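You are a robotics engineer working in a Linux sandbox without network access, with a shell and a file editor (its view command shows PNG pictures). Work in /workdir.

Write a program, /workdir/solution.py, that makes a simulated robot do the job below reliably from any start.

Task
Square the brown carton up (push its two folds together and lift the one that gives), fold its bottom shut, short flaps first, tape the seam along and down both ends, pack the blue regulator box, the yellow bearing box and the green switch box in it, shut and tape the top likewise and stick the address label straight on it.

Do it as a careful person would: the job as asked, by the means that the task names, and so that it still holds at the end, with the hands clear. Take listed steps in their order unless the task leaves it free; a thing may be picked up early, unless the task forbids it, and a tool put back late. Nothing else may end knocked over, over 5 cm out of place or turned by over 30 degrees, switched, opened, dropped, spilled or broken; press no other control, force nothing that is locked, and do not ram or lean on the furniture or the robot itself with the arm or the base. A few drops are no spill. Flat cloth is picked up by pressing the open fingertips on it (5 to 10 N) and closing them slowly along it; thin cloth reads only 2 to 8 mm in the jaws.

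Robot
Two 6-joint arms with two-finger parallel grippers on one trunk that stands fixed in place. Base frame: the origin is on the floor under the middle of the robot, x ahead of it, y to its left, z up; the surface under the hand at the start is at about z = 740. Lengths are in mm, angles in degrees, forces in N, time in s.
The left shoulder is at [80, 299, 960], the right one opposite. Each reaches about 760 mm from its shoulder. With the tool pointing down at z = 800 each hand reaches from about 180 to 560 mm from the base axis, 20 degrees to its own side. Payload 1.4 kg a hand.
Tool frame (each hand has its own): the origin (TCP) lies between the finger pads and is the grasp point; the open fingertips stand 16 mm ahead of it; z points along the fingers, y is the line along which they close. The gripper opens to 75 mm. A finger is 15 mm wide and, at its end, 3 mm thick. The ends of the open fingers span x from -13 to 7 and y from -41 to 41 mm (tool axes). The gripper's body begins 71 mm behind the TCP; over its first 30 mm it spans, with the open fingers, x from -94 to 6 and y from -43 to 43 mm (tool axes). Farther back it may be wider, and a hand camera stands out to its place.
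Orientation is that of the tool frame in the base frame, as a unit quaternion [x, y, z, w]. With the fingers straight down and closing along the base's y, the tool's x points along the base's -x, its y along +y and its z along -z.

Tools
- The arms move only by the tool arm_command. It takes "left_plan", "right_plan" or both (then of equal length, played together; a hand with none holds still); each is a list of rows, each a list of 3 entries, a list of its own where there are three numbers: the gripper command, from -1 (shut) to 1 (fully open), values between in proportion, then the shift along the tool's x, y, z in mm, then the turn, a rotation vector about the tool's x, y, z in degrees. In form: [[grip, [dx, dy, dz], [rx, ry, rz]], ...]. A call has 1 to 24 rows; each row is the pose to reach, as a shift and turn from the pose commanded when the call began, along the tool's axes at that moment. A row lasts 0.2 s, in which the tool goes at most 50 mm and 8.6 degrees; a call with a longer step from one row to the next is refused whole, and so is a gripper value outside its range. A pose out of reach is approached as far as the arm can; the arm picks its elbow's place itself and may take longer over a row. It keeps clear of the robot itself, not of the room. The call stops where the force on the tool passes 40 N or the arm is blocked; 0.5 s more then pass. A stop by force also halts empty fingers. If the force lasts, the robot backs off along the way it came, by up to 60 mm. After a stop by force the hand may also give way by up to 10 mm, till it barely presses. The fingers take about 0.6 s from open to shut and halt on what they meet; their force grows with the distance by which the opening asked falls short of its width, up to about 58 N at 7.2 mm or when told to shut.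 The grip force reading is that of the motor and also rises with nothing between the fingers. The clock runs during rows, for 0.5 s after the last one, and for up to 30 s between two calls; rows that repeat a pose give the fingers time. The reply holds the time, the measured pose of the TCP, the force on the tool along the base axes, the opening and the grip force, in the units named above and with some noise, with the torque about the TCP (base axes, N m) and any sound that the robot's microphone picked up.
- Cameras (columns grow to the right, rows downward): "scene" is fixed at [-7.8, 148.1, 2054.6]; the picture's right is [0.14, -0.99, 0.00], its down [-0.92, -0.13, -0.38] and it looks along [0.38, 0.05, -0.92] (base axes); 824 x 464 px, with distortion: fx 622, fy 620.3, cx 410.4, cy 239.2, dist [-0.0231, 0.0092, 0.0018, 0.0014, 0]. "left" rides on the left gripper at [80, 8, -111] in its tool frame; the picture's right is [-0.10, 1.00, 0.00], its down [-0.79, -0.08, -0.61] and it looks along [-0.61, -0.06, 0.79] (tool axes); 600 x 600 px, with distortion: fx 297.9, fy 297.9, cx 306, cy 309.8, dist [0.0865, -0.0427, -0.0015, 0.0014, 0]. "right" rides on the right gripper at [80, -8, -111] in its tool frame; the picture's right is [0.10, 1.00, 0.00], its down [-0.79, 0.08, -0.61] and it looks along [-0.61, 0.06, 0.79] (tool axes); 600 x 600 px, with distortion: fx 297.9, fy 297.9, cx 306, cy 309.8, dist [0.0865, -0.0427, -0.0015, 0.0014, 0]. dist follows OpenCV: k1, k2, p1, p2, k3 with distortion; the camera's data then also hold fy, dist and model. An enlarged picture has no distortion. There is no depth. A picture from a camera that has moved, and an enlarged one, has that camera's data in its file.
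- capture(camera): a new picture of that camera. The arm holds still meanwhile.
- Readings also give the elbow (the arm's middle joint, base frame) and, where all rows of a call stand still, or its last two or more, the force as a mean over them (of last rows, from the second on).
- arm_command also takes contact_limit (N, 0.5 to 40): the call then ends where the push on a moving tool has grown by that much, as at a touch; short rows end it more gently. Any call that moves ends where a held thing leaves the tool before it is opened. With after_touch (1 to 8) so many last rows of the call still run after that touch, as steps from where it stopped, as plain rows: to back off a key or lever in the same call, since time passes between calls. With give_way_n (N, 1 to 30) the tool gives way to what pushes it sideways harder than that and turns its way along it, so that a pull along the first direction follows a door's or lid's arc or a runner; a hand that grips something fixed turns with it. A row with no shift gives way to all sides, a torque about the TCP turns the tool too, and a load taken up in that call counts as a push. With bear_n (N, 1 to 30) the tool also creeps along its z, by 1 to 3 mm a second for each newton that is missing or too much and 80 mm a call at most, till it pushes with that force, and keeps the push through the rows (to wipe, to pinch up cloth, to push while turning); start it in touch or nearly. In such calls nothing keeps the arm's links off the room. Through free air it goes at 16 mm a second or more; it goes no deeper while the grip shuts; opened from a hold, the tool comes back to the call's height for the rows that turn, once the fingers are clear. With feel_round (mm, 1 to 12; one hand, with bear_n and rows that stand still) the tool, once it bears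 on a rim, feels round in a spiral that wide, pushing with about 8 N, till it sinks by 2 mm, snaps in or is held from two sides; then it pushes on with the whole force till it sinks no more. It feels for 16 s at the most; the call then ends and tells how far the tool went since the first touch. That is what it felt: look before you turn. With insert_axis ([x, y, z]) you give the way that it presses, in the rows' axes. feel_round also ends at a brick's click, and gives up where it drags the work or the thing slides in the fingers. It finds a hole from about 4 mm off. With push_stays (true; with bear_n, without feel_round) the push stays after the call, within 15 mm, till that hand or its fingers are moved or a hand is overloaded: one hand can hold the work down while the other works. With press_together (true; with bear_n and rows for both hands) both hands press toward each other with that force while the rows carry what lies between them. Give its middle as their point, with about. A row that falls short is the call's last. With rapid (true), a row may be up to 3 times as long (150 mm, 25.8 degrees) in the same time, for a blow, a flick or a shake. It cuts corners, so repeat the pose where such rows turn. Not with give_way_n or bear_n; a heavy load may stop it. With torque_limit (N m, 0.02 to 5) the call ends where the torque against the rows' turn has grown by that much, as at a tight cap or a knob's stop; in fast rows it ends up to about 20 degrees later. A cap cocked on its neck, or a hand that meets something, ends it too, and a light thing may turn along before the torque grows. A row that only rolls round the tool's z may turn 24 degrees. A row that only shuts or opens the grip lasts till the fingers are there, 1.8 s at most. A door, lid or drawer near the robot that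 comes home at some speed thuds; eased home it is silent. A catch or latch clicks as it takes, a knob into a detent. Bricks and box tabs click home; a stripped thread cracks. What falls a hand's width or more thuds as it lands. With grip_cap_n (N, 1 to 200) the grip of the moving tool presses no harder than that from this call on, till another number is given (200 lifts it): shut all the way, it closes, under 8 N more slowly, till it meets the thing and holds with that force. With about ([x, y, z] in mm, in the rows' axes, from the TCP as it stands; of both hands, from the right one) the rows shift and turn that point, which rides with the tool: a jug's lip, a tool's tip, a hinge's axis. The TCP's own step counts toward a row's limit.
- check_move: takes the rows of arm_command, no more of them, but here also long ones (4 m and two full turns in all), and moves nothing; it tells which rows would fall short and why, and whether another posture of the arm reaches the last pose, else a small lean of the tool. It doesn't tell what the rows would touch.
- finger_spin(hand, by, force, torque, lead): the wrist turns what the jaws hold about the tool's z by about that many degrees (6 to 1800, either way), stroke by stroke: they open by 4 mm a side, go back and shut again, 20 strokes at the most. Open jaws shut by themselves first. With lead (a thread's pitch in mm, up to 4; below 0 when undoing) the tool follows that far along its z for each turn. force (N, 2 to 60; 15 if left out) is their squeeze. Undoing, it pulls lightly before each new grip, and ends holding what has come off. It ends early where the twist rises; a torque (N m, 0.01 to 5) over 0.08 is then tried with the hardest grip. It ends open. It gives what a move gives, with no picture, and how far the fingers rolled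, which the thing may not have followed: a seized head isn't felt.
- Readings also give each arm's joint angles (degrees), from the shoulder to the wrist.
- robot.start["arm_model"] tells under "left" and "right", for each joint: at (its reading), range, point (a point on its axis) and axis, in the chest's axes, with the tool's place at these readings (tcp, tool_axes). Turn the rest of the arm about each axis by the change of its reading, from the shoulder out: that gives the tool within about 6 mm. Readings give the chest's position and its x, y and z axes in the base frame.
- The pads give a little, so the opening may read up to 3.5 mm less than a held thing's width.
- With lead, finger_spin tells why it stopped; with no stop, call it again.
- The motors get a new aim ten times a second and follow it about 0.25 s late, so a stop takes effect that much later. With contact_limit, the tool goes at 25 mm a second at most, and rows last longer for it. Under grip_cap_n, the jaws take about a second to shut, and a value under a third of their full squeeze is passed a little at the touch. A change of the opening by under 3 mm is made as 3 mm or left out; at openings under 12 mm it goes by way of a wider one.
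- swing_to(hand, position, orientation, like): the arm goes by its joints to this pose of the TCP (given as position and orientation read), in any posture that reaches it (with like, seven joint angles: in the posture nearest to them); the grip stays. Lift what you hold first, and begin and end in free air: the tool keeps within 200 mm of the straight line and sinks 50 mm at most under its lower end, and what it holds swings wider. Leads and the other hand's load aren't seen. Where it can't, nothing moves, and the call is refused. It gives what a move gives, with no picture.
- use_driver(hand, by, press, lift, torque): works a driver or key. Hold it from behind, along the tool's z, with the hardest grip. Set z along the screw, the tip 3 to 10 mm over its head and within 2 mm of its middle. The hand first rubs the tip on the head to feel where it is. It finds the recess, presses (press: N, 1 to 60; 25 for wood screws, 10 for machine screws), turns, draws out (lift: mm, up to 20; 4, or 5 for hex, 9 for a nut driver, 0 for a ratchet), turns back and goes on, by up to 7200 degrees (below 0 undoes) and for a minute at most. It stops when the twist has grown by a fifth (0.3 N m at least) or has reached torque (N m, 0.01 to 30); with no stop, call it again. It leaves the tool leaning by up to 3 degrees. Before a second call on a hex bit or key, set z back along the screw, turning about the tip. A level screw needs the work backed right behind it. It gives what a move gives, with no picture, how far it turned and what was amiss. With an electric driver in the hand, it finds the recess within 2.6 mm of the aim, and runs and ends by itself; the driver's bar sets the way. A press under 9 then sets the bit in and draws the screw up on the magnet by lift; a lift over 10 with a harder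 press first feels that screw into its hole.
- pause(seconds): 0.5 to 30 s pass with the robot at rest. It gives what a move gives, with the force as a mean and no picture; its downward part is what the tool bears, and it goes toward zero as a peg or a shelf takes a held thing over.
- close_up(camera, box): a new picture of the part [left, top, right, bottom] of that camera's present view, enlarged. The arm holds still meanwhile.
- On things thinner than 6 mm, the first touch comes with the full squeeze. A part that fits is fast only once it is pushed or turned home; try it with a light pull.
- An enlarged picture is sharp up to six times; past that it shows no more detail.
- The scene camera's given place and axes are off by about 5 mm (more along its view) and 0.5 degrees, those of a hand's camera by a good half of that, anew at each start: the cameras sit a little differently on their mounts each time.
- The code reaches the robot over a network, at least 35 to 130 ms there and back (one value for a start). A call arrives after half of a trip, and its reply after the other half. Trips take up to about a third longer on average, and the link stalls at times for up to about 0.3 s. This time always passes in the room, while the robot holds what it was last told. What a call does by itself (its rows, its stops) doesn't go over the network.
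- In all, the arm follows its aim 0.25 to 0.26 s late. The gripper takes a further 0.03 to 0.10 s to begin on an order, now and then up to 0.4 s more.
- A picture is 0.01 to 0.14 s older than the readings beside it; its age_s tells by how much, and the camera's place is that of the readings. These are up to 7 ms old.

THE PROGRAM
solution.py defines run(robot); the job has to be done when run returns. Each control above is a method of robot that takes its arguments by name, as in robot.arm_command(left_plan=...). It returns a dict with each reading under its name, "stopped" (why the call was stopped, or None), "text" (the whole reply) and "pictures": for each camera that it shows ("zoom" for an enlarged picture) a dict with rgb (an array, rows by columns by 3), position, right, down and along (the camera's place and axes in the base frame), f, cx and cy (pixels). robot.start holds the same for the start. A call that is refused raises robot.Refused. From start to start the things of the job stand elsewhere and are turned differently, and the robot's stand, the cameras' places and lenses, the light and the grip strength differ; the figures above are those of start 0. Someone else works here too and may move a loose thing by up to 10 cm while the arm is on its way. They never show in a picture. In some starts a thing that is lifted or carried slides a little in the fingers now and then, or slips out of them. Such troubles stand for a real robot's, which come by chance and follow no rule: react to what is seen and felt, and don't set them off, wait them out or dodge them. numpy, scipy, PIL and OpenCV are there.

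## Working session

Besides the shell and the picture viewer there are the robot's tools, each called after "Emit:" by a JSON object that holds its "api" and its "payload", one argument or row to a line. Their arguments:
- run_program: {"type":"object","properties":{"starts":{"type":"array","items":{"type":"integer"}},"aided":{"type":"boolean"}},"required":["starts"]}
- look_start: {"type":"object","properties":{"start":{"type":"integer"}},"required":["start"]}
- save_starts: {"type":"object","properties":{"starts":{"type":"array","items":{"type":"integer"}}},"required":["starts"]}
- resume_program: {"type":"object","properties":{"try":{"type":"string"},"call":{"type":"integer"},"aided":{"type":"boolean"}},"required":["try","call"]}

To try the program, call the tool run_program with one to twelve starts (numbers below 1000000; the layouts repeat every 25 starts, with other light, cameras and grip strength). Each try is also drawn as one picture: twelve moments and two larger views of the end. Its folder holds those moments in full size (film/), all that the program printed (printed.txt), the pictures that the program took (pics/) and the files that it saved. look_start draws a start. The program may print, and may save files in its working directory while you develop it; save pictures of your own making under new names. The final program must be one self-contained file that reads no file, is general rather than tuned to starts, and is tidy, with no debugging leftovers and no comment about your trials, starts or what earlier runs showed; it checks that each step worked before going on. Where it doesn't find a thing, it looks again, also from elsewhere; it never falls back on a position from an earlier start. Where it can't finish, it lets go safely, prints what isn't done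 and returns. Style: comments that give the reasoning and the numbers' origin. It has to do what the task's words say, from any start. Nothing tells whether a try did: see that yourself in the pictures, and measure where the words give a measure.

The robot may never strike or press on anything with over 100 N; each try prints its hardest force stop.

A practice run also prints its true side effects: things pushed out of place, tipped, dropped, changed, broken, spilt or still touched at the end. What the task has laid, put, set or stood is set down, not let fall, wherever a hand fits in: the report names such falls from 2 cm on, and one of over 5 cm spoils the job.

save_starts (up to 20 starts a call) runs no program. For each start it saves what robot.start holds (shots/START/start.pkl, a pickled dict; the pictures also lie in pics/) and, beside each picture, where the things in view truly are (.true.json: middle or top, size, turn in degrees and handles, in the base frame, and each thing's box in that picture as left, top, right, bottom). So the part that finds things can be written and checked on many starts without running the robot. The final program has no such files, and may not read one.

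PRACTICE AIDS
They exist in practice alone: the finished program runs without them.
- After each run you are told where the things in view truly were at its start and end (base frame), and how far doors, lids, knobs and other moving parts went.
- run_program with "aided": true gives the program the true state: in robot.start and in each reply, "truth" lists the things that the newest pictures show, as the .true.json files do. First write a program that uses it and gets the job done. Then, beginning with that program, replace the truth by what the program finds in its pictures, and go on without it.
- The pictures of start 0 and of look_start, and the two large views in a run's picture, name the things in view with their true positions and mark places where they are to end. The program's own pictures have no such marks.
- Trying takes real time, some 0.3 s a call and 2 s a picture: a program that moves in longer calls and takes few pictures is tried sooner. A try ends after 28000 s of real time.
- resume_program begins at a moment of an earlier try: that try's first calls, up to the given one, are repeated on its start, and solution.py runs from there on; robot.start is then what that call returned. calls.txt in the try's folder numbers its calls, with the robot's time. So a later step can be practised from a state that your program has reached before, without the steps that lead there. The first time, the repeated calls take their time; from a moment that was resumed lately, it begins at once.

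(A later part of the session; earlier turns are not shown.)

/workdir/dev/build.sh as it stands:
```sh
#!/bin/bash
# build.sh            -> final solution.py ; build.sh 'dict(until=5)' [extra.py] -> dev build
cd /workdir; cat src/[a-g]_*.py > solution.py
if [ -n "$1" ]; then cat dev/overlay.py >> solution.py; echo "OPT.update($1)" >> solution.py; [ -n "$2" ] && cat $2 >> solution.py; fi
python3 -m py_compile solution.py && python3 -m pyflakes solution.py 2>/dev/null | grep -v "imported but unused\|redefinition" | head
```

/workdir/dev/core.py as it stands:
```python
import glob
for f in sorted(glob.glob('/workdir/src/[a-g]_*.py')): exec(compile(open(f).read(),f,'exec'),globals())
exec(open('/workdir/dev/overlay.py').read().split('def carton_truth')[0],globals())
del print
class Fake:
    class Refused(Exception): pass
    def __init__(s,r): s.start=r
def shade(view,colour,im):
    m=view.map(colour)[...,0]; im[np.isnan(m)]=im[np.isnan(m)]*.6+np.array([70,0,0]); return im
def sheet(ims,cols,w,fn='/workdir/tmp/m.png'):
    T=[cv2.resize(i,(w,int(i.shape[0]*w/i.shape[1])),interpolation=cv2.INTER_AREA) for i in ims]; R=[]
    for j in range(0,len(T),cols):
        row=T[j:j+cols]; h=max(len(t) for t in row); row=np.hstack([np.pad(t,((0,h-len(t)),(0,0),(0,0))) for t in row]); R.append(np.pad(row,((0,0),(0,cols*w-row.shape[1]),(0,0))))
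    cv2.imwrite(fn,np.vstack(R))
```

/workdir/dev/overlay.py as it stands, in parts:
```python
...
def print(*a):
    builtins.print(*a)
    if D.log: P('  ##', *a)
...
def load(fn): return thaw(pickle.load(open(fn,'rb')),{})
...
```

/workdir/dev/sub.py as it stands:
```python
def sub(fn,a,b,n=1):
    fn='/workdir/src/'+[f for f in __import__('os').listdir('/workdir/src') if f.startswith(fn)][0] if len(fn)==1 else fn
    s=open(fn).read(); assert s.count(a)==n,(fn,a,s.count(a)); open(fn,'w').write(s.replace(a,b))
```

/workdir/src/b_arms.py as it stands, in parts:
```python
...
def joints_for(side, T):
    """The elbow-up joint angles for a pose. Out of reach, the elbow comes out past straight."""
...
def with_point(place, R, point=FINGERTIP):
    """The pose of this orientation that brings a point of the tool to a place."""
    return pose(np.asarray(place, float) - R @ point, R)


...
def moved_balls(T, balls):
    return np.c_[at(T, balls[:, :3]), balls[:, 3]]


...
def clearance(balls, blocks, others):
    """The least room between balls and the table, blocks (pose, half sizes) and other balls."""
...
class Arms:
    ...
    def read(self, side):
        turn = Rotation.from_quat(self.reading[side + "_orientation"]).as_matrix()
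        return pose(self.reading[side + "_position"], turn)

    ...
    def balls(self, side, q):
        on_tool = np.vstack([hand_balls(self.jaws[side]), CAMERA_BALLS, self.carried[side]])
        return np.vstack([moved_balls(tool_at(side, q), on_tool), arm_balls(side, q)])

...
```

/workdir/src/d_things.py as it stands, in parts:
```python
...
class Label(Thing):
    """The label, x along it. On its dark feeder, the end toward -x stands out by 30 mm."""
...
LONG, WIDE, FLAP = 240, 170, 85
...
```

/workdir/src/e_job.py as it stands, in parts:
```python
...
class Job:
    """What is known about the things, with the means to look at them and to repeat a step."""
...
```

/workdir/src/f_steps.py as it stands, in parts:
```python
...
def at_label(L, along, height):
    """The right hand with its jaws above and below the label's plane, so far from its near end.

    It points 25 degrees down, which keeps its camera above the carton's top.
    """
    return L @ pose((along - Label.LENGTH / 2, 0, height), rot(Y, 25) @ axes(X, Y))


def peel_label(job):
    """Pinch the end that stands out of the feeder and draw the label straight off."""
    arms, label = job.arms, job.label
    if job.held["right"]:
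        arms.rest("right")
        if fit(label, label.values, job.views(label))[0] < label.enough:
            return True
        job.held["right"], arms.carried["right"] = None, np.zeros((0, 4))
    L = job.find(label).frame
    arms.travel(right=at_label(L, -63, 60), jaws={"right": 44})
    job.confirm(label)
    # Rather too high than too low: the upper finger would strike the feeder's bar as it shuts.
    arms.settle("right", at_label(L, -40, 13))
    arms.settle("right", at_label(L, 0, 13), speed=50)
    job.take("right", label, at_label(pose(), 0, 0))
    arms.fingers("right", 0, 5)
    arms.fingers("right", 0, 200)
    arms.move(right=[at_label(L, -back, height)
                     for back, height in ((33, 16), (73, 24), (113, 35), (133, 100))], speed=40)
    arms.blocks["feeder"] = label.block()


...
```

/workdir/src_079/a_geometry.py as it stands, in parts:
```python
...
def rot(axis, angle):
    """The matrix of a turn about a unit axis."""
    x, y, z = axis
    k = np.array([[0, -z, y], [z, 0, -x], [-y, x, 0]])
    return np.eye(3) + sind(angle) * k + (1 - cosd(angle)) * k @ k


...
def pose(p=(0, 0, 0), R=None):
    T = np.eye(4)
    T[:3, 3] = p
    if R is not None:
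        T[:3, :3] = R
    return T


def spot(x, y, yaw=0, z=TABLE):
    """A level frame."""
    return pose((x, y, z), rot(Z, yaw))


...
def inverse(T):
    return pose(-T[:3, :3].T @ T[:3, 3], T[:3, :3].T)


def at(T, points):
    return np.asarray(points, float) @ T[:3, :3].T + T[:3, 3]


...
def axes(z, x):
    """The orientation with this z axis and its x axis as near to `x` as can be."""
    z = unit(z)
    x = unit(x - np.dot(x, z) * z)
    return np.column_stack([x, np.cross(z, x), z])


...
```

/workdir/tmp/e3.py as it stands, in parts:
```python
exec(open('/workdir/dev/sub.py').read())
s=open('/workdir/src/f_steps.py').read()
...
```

```bash
cd /workdir; grep -hE "peel_label|Label" runs/080_*/log.txt | cut -c1-130 | grep -v "see 3[0-9] " | awk '/o0\.|o4[34]/{print}' | grep -E "peel" | awk 'NR%9==4||NR%9==5||NR%9==6||NR%9==7' | head -24; for s in 17 47; do echo == $s; grep -E "grasp|  off|see .*(Box|Gun)|##|!!|STEP|grip:|take_box|put_box_down|draw_nearer" runs/080_start$s/log.txt | sed -n '/find_boxes/,$p' | cut -c1-160; done
```

```text
    186 peel_label:1951 r tip[694   8 830] e[-0  2  8] r[ 0 -1 -0] F[-10  -4   4] o43.7
    187 peel_label:1951 r tip[693   6 818] e[-1  2  5] r[-0  0 -0] F[-4 -3  2] o43.7
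    189 peel_label:1954 r tip[697   8 831] e[ 3  5 17] r[ 1 -2 -0] F[-3 -0  3] o0.0
    191 peel_label:1955 r tip[564   1 904] e[ 2 -1 -5] r[0 0 0] F[ 3  1 -2] o0.0
    182 peel_label:1951 r tip[700 -83 819] e[-1 -0  5] r[-0 -0 -0] F[-6 -2  2] o43.9
    183 peel_label:1953 r tip[703 -83 825] e[ 1  0 11] r[ 0 -1 -0] F[-3 -0  2] o0.4
    184 peel_label:1954 r tip[703 -83 825] e[ 1  0 11] r[ 0 -1 -0] F[-3 -0  2] o0.4
    186 peel_label:1955 r tip[ 572 -106  906] e[ 2  1 -2] r[-0 -0  0] F[ 3  1 -1] o0.4
    236 peel_label:1951 r tip[689  -3 819] e[-1 -0  5] r[ 0 -0 -0] F[0 1 0] o43.8
    237 peel_label:1953 r tip[692  -2 826] e[ 2  1 12] r[ 1 -1 -0] F[-4 -2  2] o0.1
    238 peel_label:1954 r tip[692  -2 826] e[ 2  1 12] r[ 1 -1 -0] F[-4 -1  2] o0.1
    240 peel_label:1955 r tip[558  -5 905] e[ 2  0 -3] r[-0  0  0] F[ 3  3 -4] o0.1
    195 peel_label:1951 r tip[604 -64 819] e[-0  0  3] r[ 0 -0 -0] F[-2 -0  2] o43.7
    196 peel_label:1953 r tip[607 -64 823] e[2 1 6] r[ 0 -1 -0] F[-3 -1  2] o0.0
    197 peel_label:1954 r tip[607 -64 823] e[2 1 6] r[ 0 -1 -0] F[-2 -1  1] o0.0
    199 peel_label:1955 r tip[474 -62 907] e[ 2  2 -1] r[ 0 -0  0] F[ 3  2 -2] o0.0
    218 peel_label:1951 r tip[732 -71 819] e[-2  2  6] r[ 0 -0 -0] F[-5 -2  2] o43.9
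    219 peel_label:1953 r tip[735 -71 826] e[ 1  3 12] r[ 1 -1 -0] F[-5 -1  2] o0.0
    220 peel_label:1954 r tip[735 -71 826] e[ 1  3 12] r[ 1 -1 -0] F[-4 -3  2] o0.0
    222 peel_label:1955 r tip[601 -64 903] e[ 2 -1 -5] r[0 0 0] F[ 2  1 -2] o0.0
== 17
STEP 104 t=180 [6] find_boxes  #0
  see 105 Box#0 s s=0.64 [545.  497.5  19.7] (0.4s) TRUE [553.0, 502.0, 760.0] yaw19 tilt0
  see 106 Box#0 s s=0.83 [611.4 354.4 -13.7] (0.3s) TRUE [620.0, 359.0, 755.0] yaw168 tilt0
  see 107 Box#0 s s=0.89 [700.4 404.5 -72.1] (0.3s) TRUE [710.0, 410.0, 757.0] yaw107 tilt0
STEP 108 t=183 [7] stage  #0
  see 109 Box#0 s s=0.64 [544.8 496.6  18.9] (0.4s) TRUE [553.0, 502.0, 760.0] yaw19 tilt0
  grasp b [544.8 496.6  18.9] t-50 c15 fence 550
  grasp b [544.8 496.6  18.9] t-50 c15 fence 550
    110 grip:1270 l tip[555 499 816] e[-2 -4  2] r[-0  0 -1] F[-3 -2  3] o74.9
  see 112 Box#0 sl s=0.82 [547.2 501.   18.9] (0.4s) TRUE [553.0, 502.0, 760.0] yaw19 tilt0
    113 grip:1273 l tip[557 504 807] e[-3 -3  3] r[-0  0 -0] F[-6 -3  2] o74.9
    114 grip:1274 l tip[561 506 771] e[ 1 -1  7] r[-0 -1 -0] F[-1 -1  3] o74.9
    115 grip:1274 l tip[560 507 764] e[ 1 -1  7] r[ 0 -1 -0] F[-0 -0  3] o74.9
    116 grip:1275 l tip[560 508 764] e[ 1 -1  6] r[-0 -0 -0] F[-2 -1  2] o60.5
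    117 take_box:1865 l tip[550 504 797] e[ -9  -4 -17] r[-1  2  0] F[ 2  0 -4] o56.8
  off 0.4219027387989627
    118 put_box_down:1880 l tip[425 401 804] e[ -5  -1 -10] r[-0  2  1] F[ 4  1 -5] o56.8
    119 put_box_down:1881 l tip[436 403 773] e[6 1 9] r[ 0 -2  0] F[-2  1  3] o56.6
    121 put_box_down:1883 l tip[428 401 821] e[-2 -1 -3] r[-0  1  0] F[ 0  0 -4] o74.6
  see 124 Box#0 s s=0.55 [420.3 407.8  -1.2] (0.4s) TRUE [428.0, 408.0, 760.0] yaw3 tilt0
STEP 125 t=216 [8] stage  #0
  see 126 Box#0 s s=0.83 [611.2 354.5 -13.6] (0.2s) TRUE [620.0, 359.0, 755.0] yaw168 tilt0
  grasp y [611.2 354.5 -13.6] t0 c10 fence 550
STEP 127 t=217 [9] stage  #0
  see 128 Box#0 s s=0.90 [700.  404.3 -72.2] (0.2s) TRUE [710.0, 410.0, 757.0] yaw107 tilt0
  grasp g [700.  404.3 -72.2] none fence 550
  grasp g [700.  404.3 -72.2] none fence 550
    129 draw_nearer:1853 l tip[730 410 823] e[-0  0  5] r[ 0  0 -0] F[-14  -3  -0] o26.6
  see 131 Box#0 sl s=0.79 [705.3 405.8 -72.7] (0.4s) TRUE [710.0, 410.0, 757.0] yaw107 tilt0
    132 draw_nearer:1855 l tip[743 412 772] e[10  3 19] r[ 0 -3 -0] F[7 2 1] o26.6
    133 draw_nearer:1856 l tip[633 394 772] e[25  5 25] r[ 1 -6  0] F[7 2 1] o26.7
    134 draw_nearer:1858 l tip[631 395 824] e[-1  2 -9] r[-0  0  0] F[ 0  0 -3] o26.6
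STEP 135 t=233 [9] stage  #1
  see 137 Box#0 sl s=0.75 [596.5 388.5 -73.3] (0.3s) TRUE [602.0, 392.0, 757.0] yaw107 tilt0
  grasp g [596.5 388.5 -73.3] t0 c-5 fence 550
STEP 138 t=235 [10] gun_test  #0
  see 139 Gun#0 s s=0.85 [ 433.2 -470.5  -89.6] (0.2s) TRUE [444.0, -471.0, 769.0] yaw-89 tilt0
    140 grip:1270 r tip[ 415 -420  823] e[-1  4  2] r[ 1  0 -0] F[-7  4 -1] o50.0
  see 142 Gun#0 sr s=0.69 [ 429.4 -467.4  -90. ] (1.0s) TRUE [444.0, -471.0, 769.0] yaw-89 tilt0
    143 grip:1273 r tip[ 415 -420  815] e[3 1 4] r[-0 -1  0] F[ 1 -0  3] o50.0
    144 grip:1274 r tip[ 415 -421  756] e[3 0 6] r[-0 -1  0] F[-0  0  2] o50.0
    145 grip:1274 r tip[ 412 -421  751] e[2 1 5] r[-0 -1  0] F[1 1 2] o50.0
    146 grip:1275 r tip[ 411 -421  749] e[1 1 4] r[ 0 -1  0] F[-1  1  2] o21.8
STEP 152 t=259 [10] move_gun  #1
  see 154 Gun#0 s s=0.79 [ 520.1 -422.9 -168.8] (0.2s) TRUE [529.0, -422.0, 769.0] yaw-169 tilt0
STEP 155 t=266 [10] move_gun  #0
  see 156 Gun#0 s s=0.79 [ 520.  -422.9 -168.8] (0.2s) TRUE [529.0, -422.0, 769.0] yaw-169 tilt0
    157 grip:1270 r tip[ 562 -398  826] e[ 0 -1  5] r[ 0 -1  0] F[-13   1   0] o49.8
  see 159 Gun#0 sr s=0.77 [ 520.2 -422.1 -169.3] (0.3s) TRUE [529.0, -422.0, 769.0] yaw-169 tilt0
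    160 grip:1273 r tip[ 563 -396  816] e[0 1 5] r[ 0 -0  0] F[-13   2  -1] o49.8
    161 grip:1274 r tip[ 565 -398  758] e[ 3 -2  8] r[ 0 -1  0] F[0 1 2] o49.8
    162 grip:1274 r tip[ 561 -398  749] e[ 1 -3  5] r[ 0 -0  0] F[2 0 1] o49.8
    163 grip:1275 r tip[ 560 -397  748] e[ 1 -2  4] r[ 0 -0  0] F[-1 -0  1] o21.9
STEP 169 t=290 [10] move_gun  #1
  see 171 Gun#0 s s=0.85 [ 431.7 -469.3  -90.5] (0.2s) TRUE [443.0, -470.0, 769.0] yaw-90 tilt0
STEP 172 t=296 [11] peel_label  #0
STEP 187 t=324 [11] peel_label  #1
== 47
STEP 111 t=193 [6] find_boxes  #0
  see 112 Box#0 s s=0.96 [467.7 331.9  68.1] (0.3s) TRUE [451.0, 342.0, 760.0] yaw-110 tilt0
  see 113 Box#0 s s=0.69 [495.7 512.   38.8] (0.4s) TRUE [477.0, 521.0, 755.0] yaw34 tilt0
  see 114 Box#0 s s=0.62 [651.  317.5 -13.7] (0.4s) TRUE [633.0, 327.0, 757.0] yaw-16 tilt0
STEP 115 t=195 [7] stage  #0
  see 116 Box#0 s s=0.96 [467.7 331.8  68. ] (0.2s) TRUE [451.0, 342.0, 760.0] yaw-110 tilt0
  grasp b [467.7 331.8  68. ] t0 c-5 fence 557
STEP 117 t=197 [8] stage  #0
  see 118 Box#0 s s=0.67 [496.  510.9  34.5] (0.2s) TRUE [477.0, 521.0, 755.0] yaw34 tilt0
  grasp y [496.  510.9  34.5] t25 c0 fence 557
  grasp y [496.  510.9  34.5] t25 c0 fence 557
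    120 grip:1270 l tip[497 515 800] e[3 1 6] r[-0 -1  0] F[1 0 2] o71.9
  see 122 Box#0 sl s=0.72 [500.  513.6  34. ] (0.3s) TRUE [477.0, 521.0, 755.0] yaw34 tilt0
    123 grip:1273 l tip[500 518 784] e[ 2  1 -0] r[-0 -1  0] F[ 8  2 -1] o71.9
    124 grip:1274 l tip[497 518 746] e[-1  1  2] r[0 0 0] F[10  3 -3] o71.9
    125 grip:1274 l tip[499 518 745] e[0 1 2] r[0 0 0] F[-2  0  1] o71.9
    126 grip:1275 l tip[500 517 744] e[1 1 1] r[ 0 -0  0] F[-0  1 -0] o51.8
    127 take_box:1865 l tip[501 517 793] e[ 1 -0 -1] r[ 0 -1  0] F[ 7  1 -2] o51.8
  off -1.4812896898268377
    128 put_box_down:1880 l tip[386 458 784] e[ -2  -2 -10] r[-0  1 -1] F[ 4  2 -3] o51.8
    129 put_box_down:1881 l tip[391 460 744] e[ 2  0 -0] r[ 0 -0 -0] F[-9 -5  2] o51.8
    131 put_box_down:1883 l tip[389 459 799] e[ 1 -1 -5] r[-0  0  0] F[ 9  4 -2] o71.9
  see 133 Box#0 s s=0.76 [396.1 456.2  87.6] (0.2s) TRUE [377.0, 465.0, 755.0] yaw91 tilt0
STEP 134 t=227 [9] stage  #0
  see 135 Box#0 s s=0.62 [650.6 317.  -16.7] (0.4s) TRUE [633.0, 327.0, 757.0] yaw-16 tilt0
  grasp g [650.6 317.  -16.7] t-30 c0 fence 557
  grasp g [650.6 317.  -16.7] t-30 c0 fence 557
    136 grip:1270 l tip[662 315 807] e[1 1 9] r[-0 -1 -0] F[-6  1  1] o59.7
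  see 138 Box#0 sl s=0.70 [655.3 316.1 -17.7] (0.3s) TRUE [633.0, 327.0, 757.0] yaw-16 tilt0
    139 grip:1273 l tip[664 315 793] e[-1  2  5] r[-0  0  0] F[-11  -1   1] o59.7
    140 grip:1274 l tip[668 315 757] e[2 2 9] r[ 0 -1  0] F[-6 -0  1] o59.7
    141 grip:1274 l tip[666 313 748] e[ 3  3 10] r[-0 -1  0] F[2 0 2] o59.7
    142 grip:1275 l tip[665 312 744] e[2 1 6] r[ 0 -1  0] F[-6  0  2] o39.6
    143 take_box:1865 l tip[662 312 788] e[ -4  -1 -10] r[0 1 0] F[ 3  1 -1] o39.6
  off 1.7346008898721266
    144 put_box_down:1880 l tip[518 458 790] e[-3 -2 -8] r[-0  1  0] F[ 8  2 -2] o39.6
    145 put_box_down:1881 l tip[522 459 752] e[ 1 -1  4] r[ 0 -0  0] F[0 0 1] o39.6
    147 put_box_down:1883 l tip[519 458 801] e[-2 -2 -7] r[-0  1  0] F[ 2  1 -2] o59.7
  see 149 Box#0 s s=0.62 [510.2 457.4  -2. ] (0.4s) TRUE [492.0, 466.0, 757.0] yaw1 tilt0
STEP 150 t=255 [10] gun_test  #0
  see 151 Gun#0 s s=0.00 [ 428.4 -472.7  -89.7] (0.5s) TRUE [424.0, -462.0, 769.0] yaw-89 tilt0
  see 154 Gun#0 sr s=0.86 [ 428.5 -473.1  -89.9] (0.4s) TRUE [424.0, -462.0, 769.0] yaw-89 tilt0
    156 grip:1270 r tip[ 409 -429  818] e[-2 -2 -3] r[ 0  1 -0] F[ 4 -2 -0] o49.8
  see 158 Gun#0 sr s=0.75 [ 428.9 -465.9  -89.3] (0.4s) TRUE [424.0, -462.0, 769.0] yaw-89 tilt0
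    159 grip:1273 r tip[ 411 -422  811] e[-0 -2 -0] r[-0  0  0] F[ 3 -1 -0] o49.8
    160 grip:1274 r tip[ 414 -422  755] e[ 2 -2  4] r[-0 -1  0] F[-2  0  2] o49.8
    161 grip:1274 r tip[ 411 -421  751] e[ 2 -3  4] r[-0 -1 -0] F[-0 -2  1] o49.8
    162 grip:1275 r tip[ 411 -420  751] e[ 2 -2  4] r[-0 -1  0] F[ 2 -1  2] o21.8
     !! 163 stopped in row 4 (right hand): the held thing left the tool; the commanded pose is now the measured one
  ## move_gun: the arm stopped: stopped in row 4 (right hand): the held thing left the tool; the commanded pose is now the measured one
  ## the tape gun has slipped out of the fingers
STEP 166 t=281 [10] move_gun  #1
  see 169 Gun#0 s s=0.00 [ 410.5 -351.1 -239.3] (0.6s) TRUE [420.0, -459.0, 769.0] yaw-91 tilt0
  see 172 Gun#0 sr s=0.85 [ 424.  -470.   -92.8] (0.3s) TRUE [420.0, -459.0, 769.0] yaw-91 tilt0
    174 grip:1270 r tip[ 408 -425  819] e[-1 -2 -2] r[-0  1 -0] F[ 2 -2  0] o50.5
  see 176 Gun#0 sr s=0.70 [ 424.7 -463.1  -92.1] (0.8s) TRUE [420.0, -459.0, 769.0] yaw-91 tilt0
    177 grip:1273 r tip[ 408 -418  810] e[-2 -2 -1] r[-0  0 -0] F[ 3 -2 -1] o50.5
    178 grip:1274 r tip[ 411 -419  756] e[ 2 -3  5] r[-0 -1 -0] F[-0  0  2] o50.5
    179 grip:1274 r tip[ 410 -417  751] e[ 2 -3  5] r[-0 -1 -0] F[ 0 -0  2] o50.5
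    180 grip:1275 r tip[ 408 -416  749] e[ 0 -3  3] r[-0 -0 -0] F[-3  0  2] o21.8
STEP 186 t=317 [10] move_gun  #2
  see 188 Gun#0 s s=0.92 [ 514.4 -417.2 -171.4] (0.2s) TRUE [511.0, -411.0, 769.0] yaw-169 tilt0
STEP 189 t=324 [10] move_gun  #0
  see 190 Gun#0 s s=0.92 [ 514.4 -417.2 -171.4] (0.2s) TRUE [511.0, -411.0, 769.0] yaw-169 tilt0
    191 grip:1270 r tip[ 556 -395  826] e[-2 -1  5] r[ 0 -0  0] F[-12   2   0] o49.8
  see 193 Gun#0 sr s=0.76 [ 518.2 -420.5 -170. ] (0.4s) TRUE [511.0, -411.0, 769.0] yaw-169 tilt0
    194 grip:1273 r tip[ 560 -396  817] e[-1 -0  5] r[-0 -0 -0] F[-12   2   0] o49.8
    195 grip:1274 r tip[ 563 -397  759] e[ 2 -1  8] r[-0 -1 -0] F[1 0 1] o49.8
    196 grip:1274 r tip[ 561 -396  751] e[ 2 -2  8] r[-0 -1 -0] F[-5 -0  3] o49.8
    197 grip:1275 r tip[ 561 -396  750] e[ 2 -1  7] r[-0 -1 -0] F[-2  1  1] o21.8
STEP 203 t=348 [10] move_gun  #1
  see 205 Gun#0 s s=0.00 [ 427.7 -465.8  -89.9] (0.7s) TRUE [422.0, -457.0, 769.0] yaw-89 tilt0
  see 208 Gun#0 sr s=0.88 [ 426.9 -469.1  -90.3] (0.4s) TRUE [422.0, -457.0, 769.0] yaw-89 tilt0
STEP 209 t=360 [11] peel_label  #0
STEP 223 t=384 [11] peel_label  #1
```

```bash
cd /workdir; python3 - <<'E'
exec(open('/workdir/dev/sub.py').read())
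sub('f','at_label(L, -40, 13))','at_label(L, -40, 17))')
sub('f','at_label(L, 0, 13), speed','at_label(L, 0, 17), speed')
sub('f','((33, 16), (73, 24), (113, 35), (133, 100))','((33, 20), (73, 27), (113, 37), (133, 100))')
E
export OMP_NUM_THREADS=1; (python3 dev/t_dry.py 3 > tmp/d1.txt 2>&1 & python3 dev/t_dry.py 12 > tmp/d2.txt 2>&1; wait); cat tmp/d1.txt tmp/d2.txt | grep -v "look:107"; cp -r src src_081; dev/build.sh 'dict()'; df -h /workdir | tail -1; du -sh runs
```

```text
room left 7:square_up:245 carton (1, 20, 25)
margin left 8:stand_up:297 (1.2, array([ 61.,  29.,  56.,  87., 121., -16.]), 'off', array([0., 0.]))
room left 16:pack:720 carton (3, 22, 23)
room left 17:pack:720 carton (-2, 12, 13)
arms 24:stick_label:787 -19
3 b[ 434  361 -102]:t0c0 place[395. 100.] y[611 244  71]:t0c10 place[405. -10.] y[611 244  71]:t0c10 y[350 360 180]:t0c0 place[395. 100.] g[613 419  91]:t0c10
robot time 1138.0
room left 7:square_up:245 carton (1, 20, 25)
margin left 8:stand_up:297 (1.2, array([ 61.,  29.,  56.,  87., 121., -16.]), 'off', array([0., 0.]))
room left 15:put_box_down:687 beyond (1, 0, 31)
room left 15:pack:720 carton (-9, 24, 25)
room left 16:pack:720 carton (3, 38, 39)
arms 24:stick_label:787 -19
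12 b[617 525  84]:t35c5 b[617 525  84]:t35c5 b[350 360 180]:t0c0 place[395. 100.] y[675 432  85]:t-40c0 y[675 432  85]:t-40c0 y[350 360  90]:t0c0 g[410 519   2]:t0c15
robot time 1115.2
/dev/vda        252G   11G   71G  14% /
9.1G	runs
```

```bash
cd /workdir; sed -n 780,790p src/f_steps.py; cat > tmp/t_c.py <<'E'
exec(open('/workdir/dev/core.py').read())
S=spot(405,230,0,845); L=S@pose((-FLAP/2,0,0),rot(Z,90))
st=pickle.load(open(f'/workdir/shots/0/start.pkl','rb')); a=Job(Fake(st)).arms; a.jaws={'left':45,'right':0}; a.carried['right']=moved_balls(inverse(at_label(pose(),0,0)),Label.balls)
for al in (15,0):
  for h in (60,10,0):
    T=with_point(at(L,(35,0,h)),S[:3,:3]@rot(X,-25)@axes(-Z,Y)); b=a.balls('right',joints_for('right',at_label(L,al,10)))
    up=(0,0,1000,0); l=a.balls('left',joints_for('left',T))+up
    print(al,h,round(clearance(l,[],b+up)),round(clearance(l,[],np.delete(b,[14,15],0)+up)))
E
python3 tmp/t_c.py
```

```text
        return True
    # It droops by 20 degrees, so its far end lands first and the hand draws back as it comes down.
    arms.travel(right=at_label(L, 22, 110))
    job.confirm(job.carton)
    arms.settle("right", at_label(L, 22, 85), speed=50)
    arms.move(right=[at_label(L, *stage) for stage in ((11, 50), (3, 28), (0, 10))], speed=30)
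    arms.travel(left=thumb(35, 60), jaws={"left": 45})
    arms.move(left=[thumb(35, 10), thumb(35, 0), thumb(35, 0, 8)], speed=50)
    job.held["right"], arms.carried["right"] = None, np.zeros((0, 4))
    arms.fingers("right", 12)
    arms.move(right=[at_label(L, -30, 16), at_label(L, -55, 40)], speed=30)
15 60 24 73
15 10 -16 53
15 0 -20 53
0 60 29 85
0 10 -7 68
0 0 -15 67
```

Emit:
{"api": "run_program", "payload": {
  "starts": [25,26,28,30,31,32,33,35,37,39,46,48],
  "aided": true
}}

```text
start 25: the program ran to its end; ended at 1610 s after 868 calls; force stops 0; side effects: none; picture: runs/081_start25/film.png
truly, at the start (base frame, mm): brown carton middle [455.0, 175.0, 742.0], turned -90.0 degrees; blue regulator box middle [582.0, 418.0, 760.0], turned 102.0 degrees; brown carton inside top [410.0, 175.0, 828.0], turned -90.0 degrees; yellow bearing box middle [358.0, 490.0, 755.0], turned -133.0 degrees; green switch box middle [677.0, 339.0, 757.0], turned 87.0 degrees; address label middle [690.0, -60.0, 815.0], turned -90.0 degrees; brown carton back bottom flap middle [361.0, 5.0, 752.0], turned to 0.0 degrees (shut 90.0, open 0.0); brown carton left bottom flap middle [365.0, 210.0, 749.0], turned to 0.0 degrees (shut 90.0, open 0.0); brown carton back wall middle [455.0, 5.0, 752.0], turned to 178.0 degrees (shut 90.0, open 0.0); brown carton left wall middle [455.0, 210.0, 749.0], turned to 2.0 degrees (shut 90.0, open 0.0); brown carton front bottom flap middle [361.0, 175.0, 742.0], turned to 0.0 degrees (shut 90.0, open 0.0); brown carton left top flap middle [545.0, 210.0, 749.0], turned to 0.0 degrees (shut 90.0, open 0.0); brown carton back top flap middle [549.0, 5.0, 752.0], turned to 0.0 degrees (shut 90.0, open 0.0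); brown carton front top flap middle [549.0, 175.0, 742.0], turned to 0.0 degrees (shut 90.0, open 0.0); red tape gun middle [499.0, -246.0, 769.0], turned 10.0 degrees; boxed table fan middle [505.0, 725.0, 820.0], turned -90.0 degrees
truly, at the end (base frame, mm): brown carton middle [487.0, 238.0, 792.0], turned -88.0 degrees; address label middle [360.0, 237.0, 845.0], turned 1.0 degrees; brown carton back top flap middle [357.0, 232.0, 843.0], turned to 90.2 degrees (shut 90.0, open 0.0); brown carton left top flap middle [398.0, 313.0, 838.0], turned to 91.7 degrees (shut 90.0, open 0.0); brown carton back wall middle [313.0, 231.0, 792.0], turned to 90.4 degrees (shut 90.0, open 0.0); brown carton front top flap middle [444.0, 236.0, 843.0], turned to 90.3 degrees (shut 90.0, open 0.0); brown carton right top flap middle [403.0, 156.0, 839.0], turned to 90.3 degrees (shut 90.0, open 0.0); brown carton left wall middle [396.0, 356.0, 792.0], turned to 89.6 degrees (shut 90.0, open 0.0); brown carton right wall middle [404.0, 112.0, 792.0], turned to 89.6 degrees (shut 90.0, open 0.0); red tape gun middle [502.0, -247.0, 769.0], turned 10.0 degrees
truly, parts that move: brown carton back bottom flap turns from 90 (shut) to 0 (open) degrees: 0 at the start, -13.5 to 90.4 on the way, 90 at the end; brown carton left bottom flap turns from 90 (shut) to 0 (open) degrees: 0 at the start, 0 to 153.4 on the way, 89.7 at the end; brown carton back wall turns from 90 (shut) to 0 (open) degrees: 178 at the start, 45 to 178 on the way, 90.4 at the end; brown carton left wall turns from 90 (shut) to 0 (open) degrees: 2 at the start, 2 to 135 on the way, 89.6 at the end; brown carton front bottom flap turns from 90 (shut) to 0 (open) degrees: 0 at the start, 0 to 90.4 on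 the way, 90 at the end; brown carton left top flap turns from 90 (shut) to 0 (open) degrees: 0 at the start, -1.1 to 152.2 on the way, 91.7 at the end; brown carton back top flap turns from 90 (shut) to 0 (open) degrees: 0 at the start, -1.5 to 90.4 on the way, 90.2 at the end; brown carton front top flap turns from 90 (shut) to 0 (open) degrees: 0 at the start, 0 to 90.4 on the way, 90.3 at the end

start 26: the program ran to its end; ended at 1673 s after 885 calls; force stops 0; side effects: none; picture: runs/081_start26/film.png
truly, at the start (base frame, mm): brown carton middle [351.0, 210.0, 742.0], turned -91.0 degrees; blue regulator box middle [467.0, 409.0, 760.0], turned -72.0 degrees; brown carton inside top [306.0, 211.0, 828.0], turned -91.0 degrees; yellow bearing box middle [567.0, 297.0, 755.0], turned 8.0 degrees; green switch box middle [505.0, 523.0, 757.0], turned 108.0 degrees; address label middle [685.0, -66.0, 815.0], turned -86.0 degrees; brown carton back bottom flap middle [252.0, 43.0, 752.0], turned to 0.0 degrees (shut 90.0, open 0.0); brown carton back wall middle [346.0, 40.0, 752.0], turned to 178.0 degrees (shut 90.0, open 0.0); brown carton left wall middle [351.0, 245.0, 749.0], turned to 2.0 degrees (shut 90.0, open 0.0); brown carton back top flap middle [440.0, 38.0, 752.0], turned to 0.0 degrees (shut 90.0, open 0.0); brown carton left bottom flap middle [262.0, 248.0, 749.0], turned to 0.0 degrees (shut 90.0, open 0.0); brown carton left top flap middle [441.0, 243.0, 749.0], turned to 0.0 degrees (shut 90.0, open 0.0); brown carton front bottom flap middle [257.0, 213.0, 742.0], turned to 0.0 degrees (shut 90.0, open 0.0); brown carton front top flap middle [444.0, 208.0, 742.0], turned to 0.0 degrees (shut 90.0, open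 0.0); red tape gun middle [430.0, -204.0, 769.0], turned 10.0 degrees; boxed table fan middle [455.0, 725.0, 820.0], turned -90.0 degrees
truly, at the end (base frame, mm): brown carton middle [495.0, 240.0, 792.0], turned -88.0 degrees; address label middle [365.0, 242.0, 845.0], turned 2.0 degrees; brown carton back top flap middle [364.0, 233.0, 843.0], turned to 90.2 degrees (shut 90.0, open 0.0); brown carton left top flap middle [406.0, 315.0, 838.0], turned to 92.1 degrees (shut 90.0, open 0.0); brown carton back wall middle [321.0, 232.0, 792.0], turned to 90.9 degrees (shut 90.0, open 0.0); brown carton front top flap middle [451.0, 239.0, 843.0], turned to 90.3 degrees (shut 90.0, open 0.0); brown carton right top flap middle [410.0, 158.0, 839.0], turned to 90.6 degrees (shut 90.0, open 0.0); brown carton left wall middle [403.0, 358.0, 792.0], turned to 89.1 degrees (shut 90.0, open 0.0); brown carton back bottom flap middle [364.0, 233.0, 742.0], turned to 90.0 degrees (shut 90.0, open 0.0); red tape gun middle [428.0, -206.0, 769.0], turned 11.0 degrees; brown carton right wall middle [412.0, 114.0, 792.0], turned to 89.1 degrees (shut 90.0, open 0.0)
truly, parts that move: brown carton back bottom flap turns from 90 (shut) to 0 (open) degrees: 0 at the start, -13.3 to 90.5 on the way, 90 at the end; brown carton back wall turns from 90 (shut) to 0 (open) degrees: 178 at the start, 45 to 178 on the way, 90.9 at the end; brown carton left wall turns from 90 (shut) to 0 (open) degrees: 2 at the start, 2 to 135 on the way, 89.1 at the end; brown carton back top flap turns from 90 (shut) to 0 (open) degrees: 0 at the start, -1.7 to 90.4 on the way, 90.2 at the end; brown carton left bottom flap turns from 90 (shut) to 0 (open) degrees: 0 at the start, 0 to 154.2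 on the way, 89.7 at the end; brown carton left top flap turns from 90 (shut) to 0 (open) degrees: 0 at the start, -2.5 to 152.9 on the way, 92.1 at the end; brown carton front bottom flap turns from 90 (shut) to 0 (open) degrees: 0 at the start, 0 to 90.4 on the way, 90 at the end; brown carton front top flap turns from 90 (shut) to 0 (open) degrees: 0 at the start, -0.4 to 90.4 on the way, 90.3 at the end

start 28: the program ran to its end; ended at 1654 s after 914 calls; force stops 0; side effects: none; picture: runs/081_start28/film.png
truly, at the start (base frame, mm): brown carton middle [405.0, 175.0, 742.0], turned -90.0 degrees; blue regulator box middle [434.0, 361.0, 760.0], turned -102.0 degrees; brown carton inside top [360.0, 175.0, 828.0], turned -90.0 degrees; yellow bearing box middle [611.0, 244.0, 755.0], turned 71.0 degrees; green switch box middle [613.0, 419.0, 757.0], turned 91.0 degrees; address label middle [640.0, -60.0, 815.0], turned -90.0 degrees; brown carton back bottom flap middle [311.0, 5.0, 752.0], turned to 0.0 degrees (shut 90.0, open 0.0); brown carton back wall middle [405.0, 5.0, 752.0], turned to 178.0 degrees (shut 90.0, open 0.0); brown carton left bottom flap middle [315.0, 210.0, 749.0], turned to 0.0 degrees (shut 90.0, open 0.0); brown carton left wall middle [405.0, 210.0, 749.0], turned to 2.0 degrees (shut 90.0, open 0.0); brown carton front bottom flap middle [311.0, 175.0, 742.0], turned to 0.0 degrees (shut 90.0, open 0.0); brown carton left top flap middle [495.0, 210.0, 749.0], turned to 0.0 degrees (shut 90.0, open 0.0); brown carton back top flap middle [499.0, 5.0, 752.0], turned to 0.0 degrees (shut 90.0, open 0.0); brown carton front top flap middle [499.0, 175.0, 742.0], turned to 0.0 degrees (shut 90.0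, open 0.0); red tape gun middle [449.0, -246.0, 769.0], turned 10.0 degrees; boxed table fan middle [455.0, 725.0, 820.0], turned -90.0 degrees
truly, at the end (base frame, mm): brown carton middle [500.0, 222.0, 792.0], turned -90.0 degrees; address label middle [371.0, 228.0, 845.0], turned 0.0 degrees; brown carton back top flap middle [370.0, 221.0, 843.0], turned to 90.2 degrees (shut 90.0, open 0.0); brown carton left top flap middle [413.0, 300.0, 838.0], turned to 92.0 degrees (shut 90.0, open 0.0); brown carton back wall middle [326.0, 220.0, 792.0], turned to 90.5 degrees (shut 90.0, open 0.0); brown carton front top flap middle [457.0, 222.0, 843.0], turned to 90.3 degrees (shut 90.0, open 0.0); brown carton right top flap middle [413.0, 143.0, 839.0], turned to 90.3 degrees (shut 90.0, open 0.0); brown carton left wall middle [413.0, 343.0, 792.0], turned to 89.5 degrees (shut 90.0, open 0.0); brown carton right wall middle [413.0, 99.0, 792.0], turned to 89.5 degrees (shut 90.0, open 0.0); red tape gun middle [447.0, -250.0, 769.0], turned 10.0 degrees
truly, parts that move: brown carton back bottom flap turns from 90 (shut) to 0 (open) degrees: 0 at the start, -13.9 to 90.4 on the way, 90 at the end; brown carton back wall turns from 90 (shut) to 0 (open) degrees: 178 at the start, 45 to 178 on the way, 90.5 at the end; brown carton left bottom flap turns from 90 (shut) to 0 (open) degrees: 0 at the start, -0.2 to 153.4 on the way, 89.7 at the end; brown carton left wall turns from 90 (shut) to 0 (open) degrees: 2 at the start, 2 to 135 on the way, 89.5 at the end; brown carton front bottom flap turns from 90 (shut) to 0 (open) degrees: 0 at the start, -1.4 to 90.4 on the way, 90 at the end; brown carton left top flap turns from 90 (shut) to 0 (open) degrees: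 0 at the start, 0 to 152.9 on the way, 92 at the end; brown carton back top flap turns from 90 (shut) to 0 (open) degrees: 0 at the start, -0.9 to 90.4 on the way, 90.2 at the end; brown carton front top flap turns from 90 (shut) to 0 (open) degrees: 0 at the start, 0 to 90.4 on the way, 90.3 at the end

start 30: the program ran to its end; ended at 1759 s after 989 calls; force stops 1, the hardest at 40 N; side effects: none; picture: runs/081_start30/film.png
truly, at the start (base frame, mm): brown carton middle [405.0, 175.0, 742.0], turned -90.0 degrees; blue regulator box middle [516.0, 361.0, 760.0], turned 102.0 degrees; brown carton inside top [360.0, 175.0, 828.0], turned -90.0 degrees; yellow bearing box middle [360.0, 398.0, 755.0], turned 15.0 degrees; green switch box middle [626.0, 281.0, 757.0], turned -158.0 degrees; address label middle [640.0, -60.0, 815.0], turned -90.0 degrees; brown carton back bottom flap middle [311.0, 5.0, 752.0], turned to 0.0 degrees (shut 90.0, open 0.0); brown carton back wall middle [405.0, 5.0, 752.0], turned to 178.0 degrees (shut 90.0, open 0.0); brown carton left bottom flap middle [315.0, 210.0, 749.0], turned to 0.0 degrees (shut 90.0, open 0.0); brown carton front bottom flap middle [311.0, 175.0, 742.0], turned to 0.0 degrees (shut 90.0, open 0.0); brown carton left wall middle [405.0, 210.0, 749.0], turned to 2.0 degrees (shut 90.0, open 0.0); brown carton back top flap middle [499.0, 5.0, 752.0], turned to 0.0 degrees (shut 90.0, open 0.0); brown carton left top flap middle [495.0, 210.0, 749.0], turned to 0.0 degrees (shut 90.0, open 0.0); red tape gun middle [449.0, -246.0, 769.0], turned 10.0 degrees; brown carton front top flap middle [499.0, 175.0, 742.0], turned to 0.0 degrees (shut 90.0, open 0.0); boxed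 table fan middle [455.0, 725.0, 820.0], turned -90.0 degrees
truly, at the end (base frame, mm): brown carton middle [503.0, 231.0, 792.0], turned -89.0 degrees; address label middle [373.0, 228.0, 845.0], turned 1.0 degrees; brown carton back top flap middle [373.0, 226.0, 843.0], turned to 90.2 degrees (shut 90.0, open 0.0); brown carton left top flap middle [416.0, 307.0, 838.0], turned to 91.7 degrees (shut 90.0, open 0.0); brown carton back wall middle [330.0, 226.0, 792.0], turned to 91.0 degrees (shut 90.0, open 0.0); brown carton front top flap middle [460.0, 230.0, 843.0], turned to 90.3 degrees (shut 90.0, open 0.0); brown carton right top flap middle [417.0, 150.0, 839.0], turned to 90.3 degrees (shut 90.0, open 0.0); brown carton left wall middle [414.0, 350.0, 792.0], turned to 89.0 degrees (shut 90.0, open 0.0); brown carton back bottom flap middle [373.0, 226.0, 742.0], turned to 90.0 degrees (shut 90.0, open 0.0); brown carton right wall middle [418.0, 106.0, 792.0], turned to 89.0 degrees (shut 90.0, open 0.0); red tape gun middle [448.0, -250.0, 769.0], turned 10.0 degrees
truly, parts that move: brown carton back bottom flap turns from 90 (shut) to 0 (open) degrees: 0 at the start, -13 to 90.4 on the way, 90 at the end; brown carton back wall turns from 90 (shut) to 0 (open) degrees: 178 at the start, 45 to 178 on the way, 91 at the end; brown carton left bottom flap turns from 90 (shut) to 0 (open) degrees: 0 at the start, 0 to 152.5 on the way, 89.7 at the end; brown carton front bottom flap turns from 90 (shut) to 0 (open) degrees: 0 at the start, -0.1 to 90.4 on the way, 90 at the end; brown carton left wall turns from 90 (shut) to 0 (open) degrees: 2 at the start, 2 to 135 on the way, 89 at the end; brown carton back top flap turns from 90 (shut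) to 0 (open) degrees: 0 at the start, -1.7 to 90.4 on the way, 90.2 at the end; brown carton left top flap turns from 90 (shut) to 0 (open) degrees: 0 at the start, -0.7 to 152.4 on the way, 91.7 at the end; brown carton front top flap turns from 90 (shut) to 0 (open) degrees: 0 at the start, 0 to 90.4 on the way, 90.3 at the end
tape: the tape does not take hold
peel_label: the arm stopped: stopped in row 1 (right hand): the force on the tool passed its limit at 40 N (the readings are from after the stop); the commanded pose is now the measured one

start 31: the program ran to its end; ended at 1650 s after 888 calls; force stops 0; side effects: none; picture: runs/081_start31/film.png
truly, at the start (base frame, mm): brown carton middle [358.0, 185.0, 742.0], turned -64.0 degrees; blue regulator box middle [288.0, 390.0, 760.0], turned -113.0 degrees; brown carton inside top [318.0, 165.0, 828.0], turned -64.0 degrees; yellow bearing box middle [583.0, 482.0, 755.0], turned -114.0 degrees; green switch box middle [434.0, 479.0, 757.0], turned -179.0 degrees; address label middle [673.0, -89.0, 815.0], turned -97.0 degrees; brown carton back bottom flap middle [348.0, -9.0, 752.0], turned to 0.0 degrees (shut 90.0, open 0.0); brown carton front bottom flap middle [273.0, 143.0, 742.0], turned to 0.0 degrees (shut 90.0, open 0.0); brown carton back wall middle [433.0, 32.0, 752.0], turned to 178.0 degrees (shut 90.0, open 0.0); brown carton left bottom flap middle [261.0, 176.0, 749.0], turned to 0.0 degrees (shut 90.0, open 0.0); brown carton left wall middle [342.0, 216.0, 749.0], turned to 2.0 degrees (shut 90.0, open 0.0); boxed table fan middle [455.0, 725.0, 820.0], turned -90.0 degrees; brown carton back top flap middle [517.0, 74.0, 752.0], turned to 0.0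 degrees (shut 90.0, open 0.0); red tape gun middle [447.0, -203.0, 769.0], turned 15.0 degrees; brown carton front top flap middle [442.0, 226.0, 742.0], turned to 0.0 degrees (shut 90.0, open 0.0); brown carton left top flap middle [423.0, 256.0, 749.0], turned to 0.0 degrees (shut 90.0, open 0.0)
truly, at the end (base frame, mm): brown carton middle [489.0, 220.0, 792.0], turned -90.0 degrees; address label middle [360.0, 226.0, 845.0], turned -1.0 degrees; brown carton back top flap middle [359.0, 222.0, 843.0], turned to 90.2 degrees (shut 90.0, open 0.0); brown carton left top flap middle [403.0, 300.0, 838.0], turned to 91.9 degrees (shut 90.0, open 0.0); brown carton back wall middle [316.0, 223.0, 792.0], turned to 89.6 degrees (shut 90.0, open 0.0); brown carton front top flap middle [446.0, 220.0, 843.0], turned to 90.3 degrees (shut 90.0, open 0.0); brown carton right top flap middle [402.0, 143.0, 839.0], turned to 90.1 degrees (shut 90.0, open 0.0); brown carton left wall middle [403.0, 343.0, 792.0], turned to 90.4 degrees (shut 90.0, open 0.0); brown carton right wall middle [402.0, 99.0, 792.0], turned to 90.4 degrees (shut 90.0, open 0.0); red tape gun middle [445.0, -204.0, 769.0], turned 16.0 degrees
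truly, parts that move: brown carton back bottom flap turns from 90 (shut) to 0 (open) degrees: 0 at the start, -12.8 to 90.4 on the way, 90 at the end; brown carton front bottom flap turns from 90 (shut) to 0 (open) degrees: 0 at the start, -1.4 to 90.4 on the way, 90 at the end; brown carton back wall turns from 90 (shut) to 0 (open) degrees: 178 at the start, 45 to 178 on the way, 89.6 at the end; brown carton left bottom flap turns from 90 (shut) to 0 (open) degrees: 0 at the start, 0 to 153.3 on the way, 89.7 at the end; brown carton left wall turns from 90 (shut) to 0 (open) degrees: 2 at the start, 2 to 135 on the way, 90.4 at the end; brown carton back top flap turns from 90 (shut) to 0 (open) degrees: 0 at the start, -1.4 to 90.4 on the way, 90.2 at the end; brown carton front top flap turns from 90 (shut) to 0 (open) degrees: 0 at the start, 0 to 90.5 on the way, 90.3 at the end; brown carton left top flap turns from 90 (shut) to 0 (open) degrees: 0 at the start, -1 to 152.7 on the way, 91.9 at the end

start 32: the program ran to its end; ended at 1657 s after 916 calls; force stops 0; side effects: none; picture: runs/081_start32/film.png
truly, at the start (base frame, mm): blue regulator box middle [384.0, 498.0, 760.0], turned 164.0 degrees; brown carton inside top [460.0, 225.0, 828.0], turned -90.0 degrees; yellow bearing box middle [699.0, 312.0, 755.0], turned -110.0 degrees; green switch box middle [715.0, 176.0, 757.0], turned -180.0 degrees; address label middle [740.0, -10.0, 815.0], turned -90.0 degrees; brown carton back bottom flap middle [411.0, 55.0, 752.0], turned to 0.0 degrees (shut 90.0, open 0.0); brown carton right bottom flap middle [415.0, 20.0, 745.0], turned to -0.0 degrees (shut 90.0, open 0.0); brown carton left bottom flap middle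 [415.0, 260.0, 749.0], turned to 0.0 degrees (shut 90.0, open 0.0); brown carton front bottom flap middle [411.0, 225.0, 742.0], turned to 0.0 degrees (shut 90.0, open 0.0); brown carton back wall middle [505.0, 55.0, 752.0], turned to 178.0 degrees (shut 90.0, open 0.0); brown carton left wall middle [505.0, 260.0, 749.0], turned to 2.0 degrees (shut 90.0, open 0.0); brown carton back top flap middle [599.0, 55.0, 752.0], turned to 0.0 degrees (shut 90.0, open 0.0); red tape gun middle [549.0, -196.0, 769.0], turned 10.0 degrees; brown carton left top flap middle [595.0, 260.0, 749.0], turned to 0.0 degrees (shut 90.0, open 0.0); brown carton front top flap middle [599.0, 225.0, 742.0], turned to 0.0 degrees (shut 90.0, open 0.0)
truly, at the end (base frame, mm): brown carton middle [489.0, 237.0, 792.0], turned -88.0 degrees; address label middle [360.0, 235.0, 845.0], turned 2.0 degrees; brown carton back top flap middle [359.0, 231.0, 843.0], turned to 90.2 degrees (shut 90.0, open 0.0); brown carton left top flap middle [400.0, 312.0, 838.0], turned to 92.0 degrees (shut 90.0, open 0.0); brown carton back wall middle [316.0, 229.0, 792.0], turned to 90.6 degrees (shut 90.0, open 0.0); brown carton front top flap middle [446.0, 236.0, 843.0], turned to 90.3 degrees (shut 90.0, open 0.0); brown carton right top flap middle [405.0, 155.0, 839.0], turned to 90.4 degrees (shut 90.0, open 0.0); brown carton left wall middle [398.0, 355.0, 792.0], turned to 89.4 degrees (shut 90.0, open 0.0); brown carton right wall middle [407.0, 112.0, 792.0], turned to 89.4 degrees (shut 90.0, open 0.0); red tape gun middle [545.0, -199.0, 769.0], turned 10.0 degrees
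truly, parts that move: brown carton back bottom flap turns from 90 (shut) to 0 (open) degrees: 0 at the start, -13.1 to 90.4 on the way, 90 at the end; brown carton right bottom flap turns from 90 (shut) to 0 (open) degrees: -0 at the start, -0 to 150 on the way, 89.7 at the end; brown carton left bottom flap turns from 90 (shut) to 0 (open) degrees: 0 at the start, 0 to 152.3 on the way, 89.7 at the end; brown carton front bottom flap turns from 90 (shut) to 0 (open) degrees: 0 at the start, 0 to 90.4 on the way, 90 at the end; brown carton back wall turns from 90 (shut) to 0 (open) degrees: 178 at the start, 45 to 178 on the way, 90.6 at the end; brown carton left wall turns from 90 (shut) to 0 (open) degrees: 2 at the start, 2 to 135 on the way, 89.4 at the end; brown carton back top flap turns from 90 (shut) to 0 (open) degrees: 0 at the start, -1.8 to 90.4 on the way, 90.2 at the end; brown carton left top flap turns from 90 (shut) to 0 (open) degrees: 0 at the start, 0 to 152.7 on the way, 92 at the end
fold_long_flap: the arm stopped: stopped in row 23 (left hand): the arm was blocked (hand on something outside); the commanded pose is now the measured one

start 33: the program ran to its end; ended at 1840 s after 977 calls; force stops 0; side effects: none; picture: runs/081_start33/film.png
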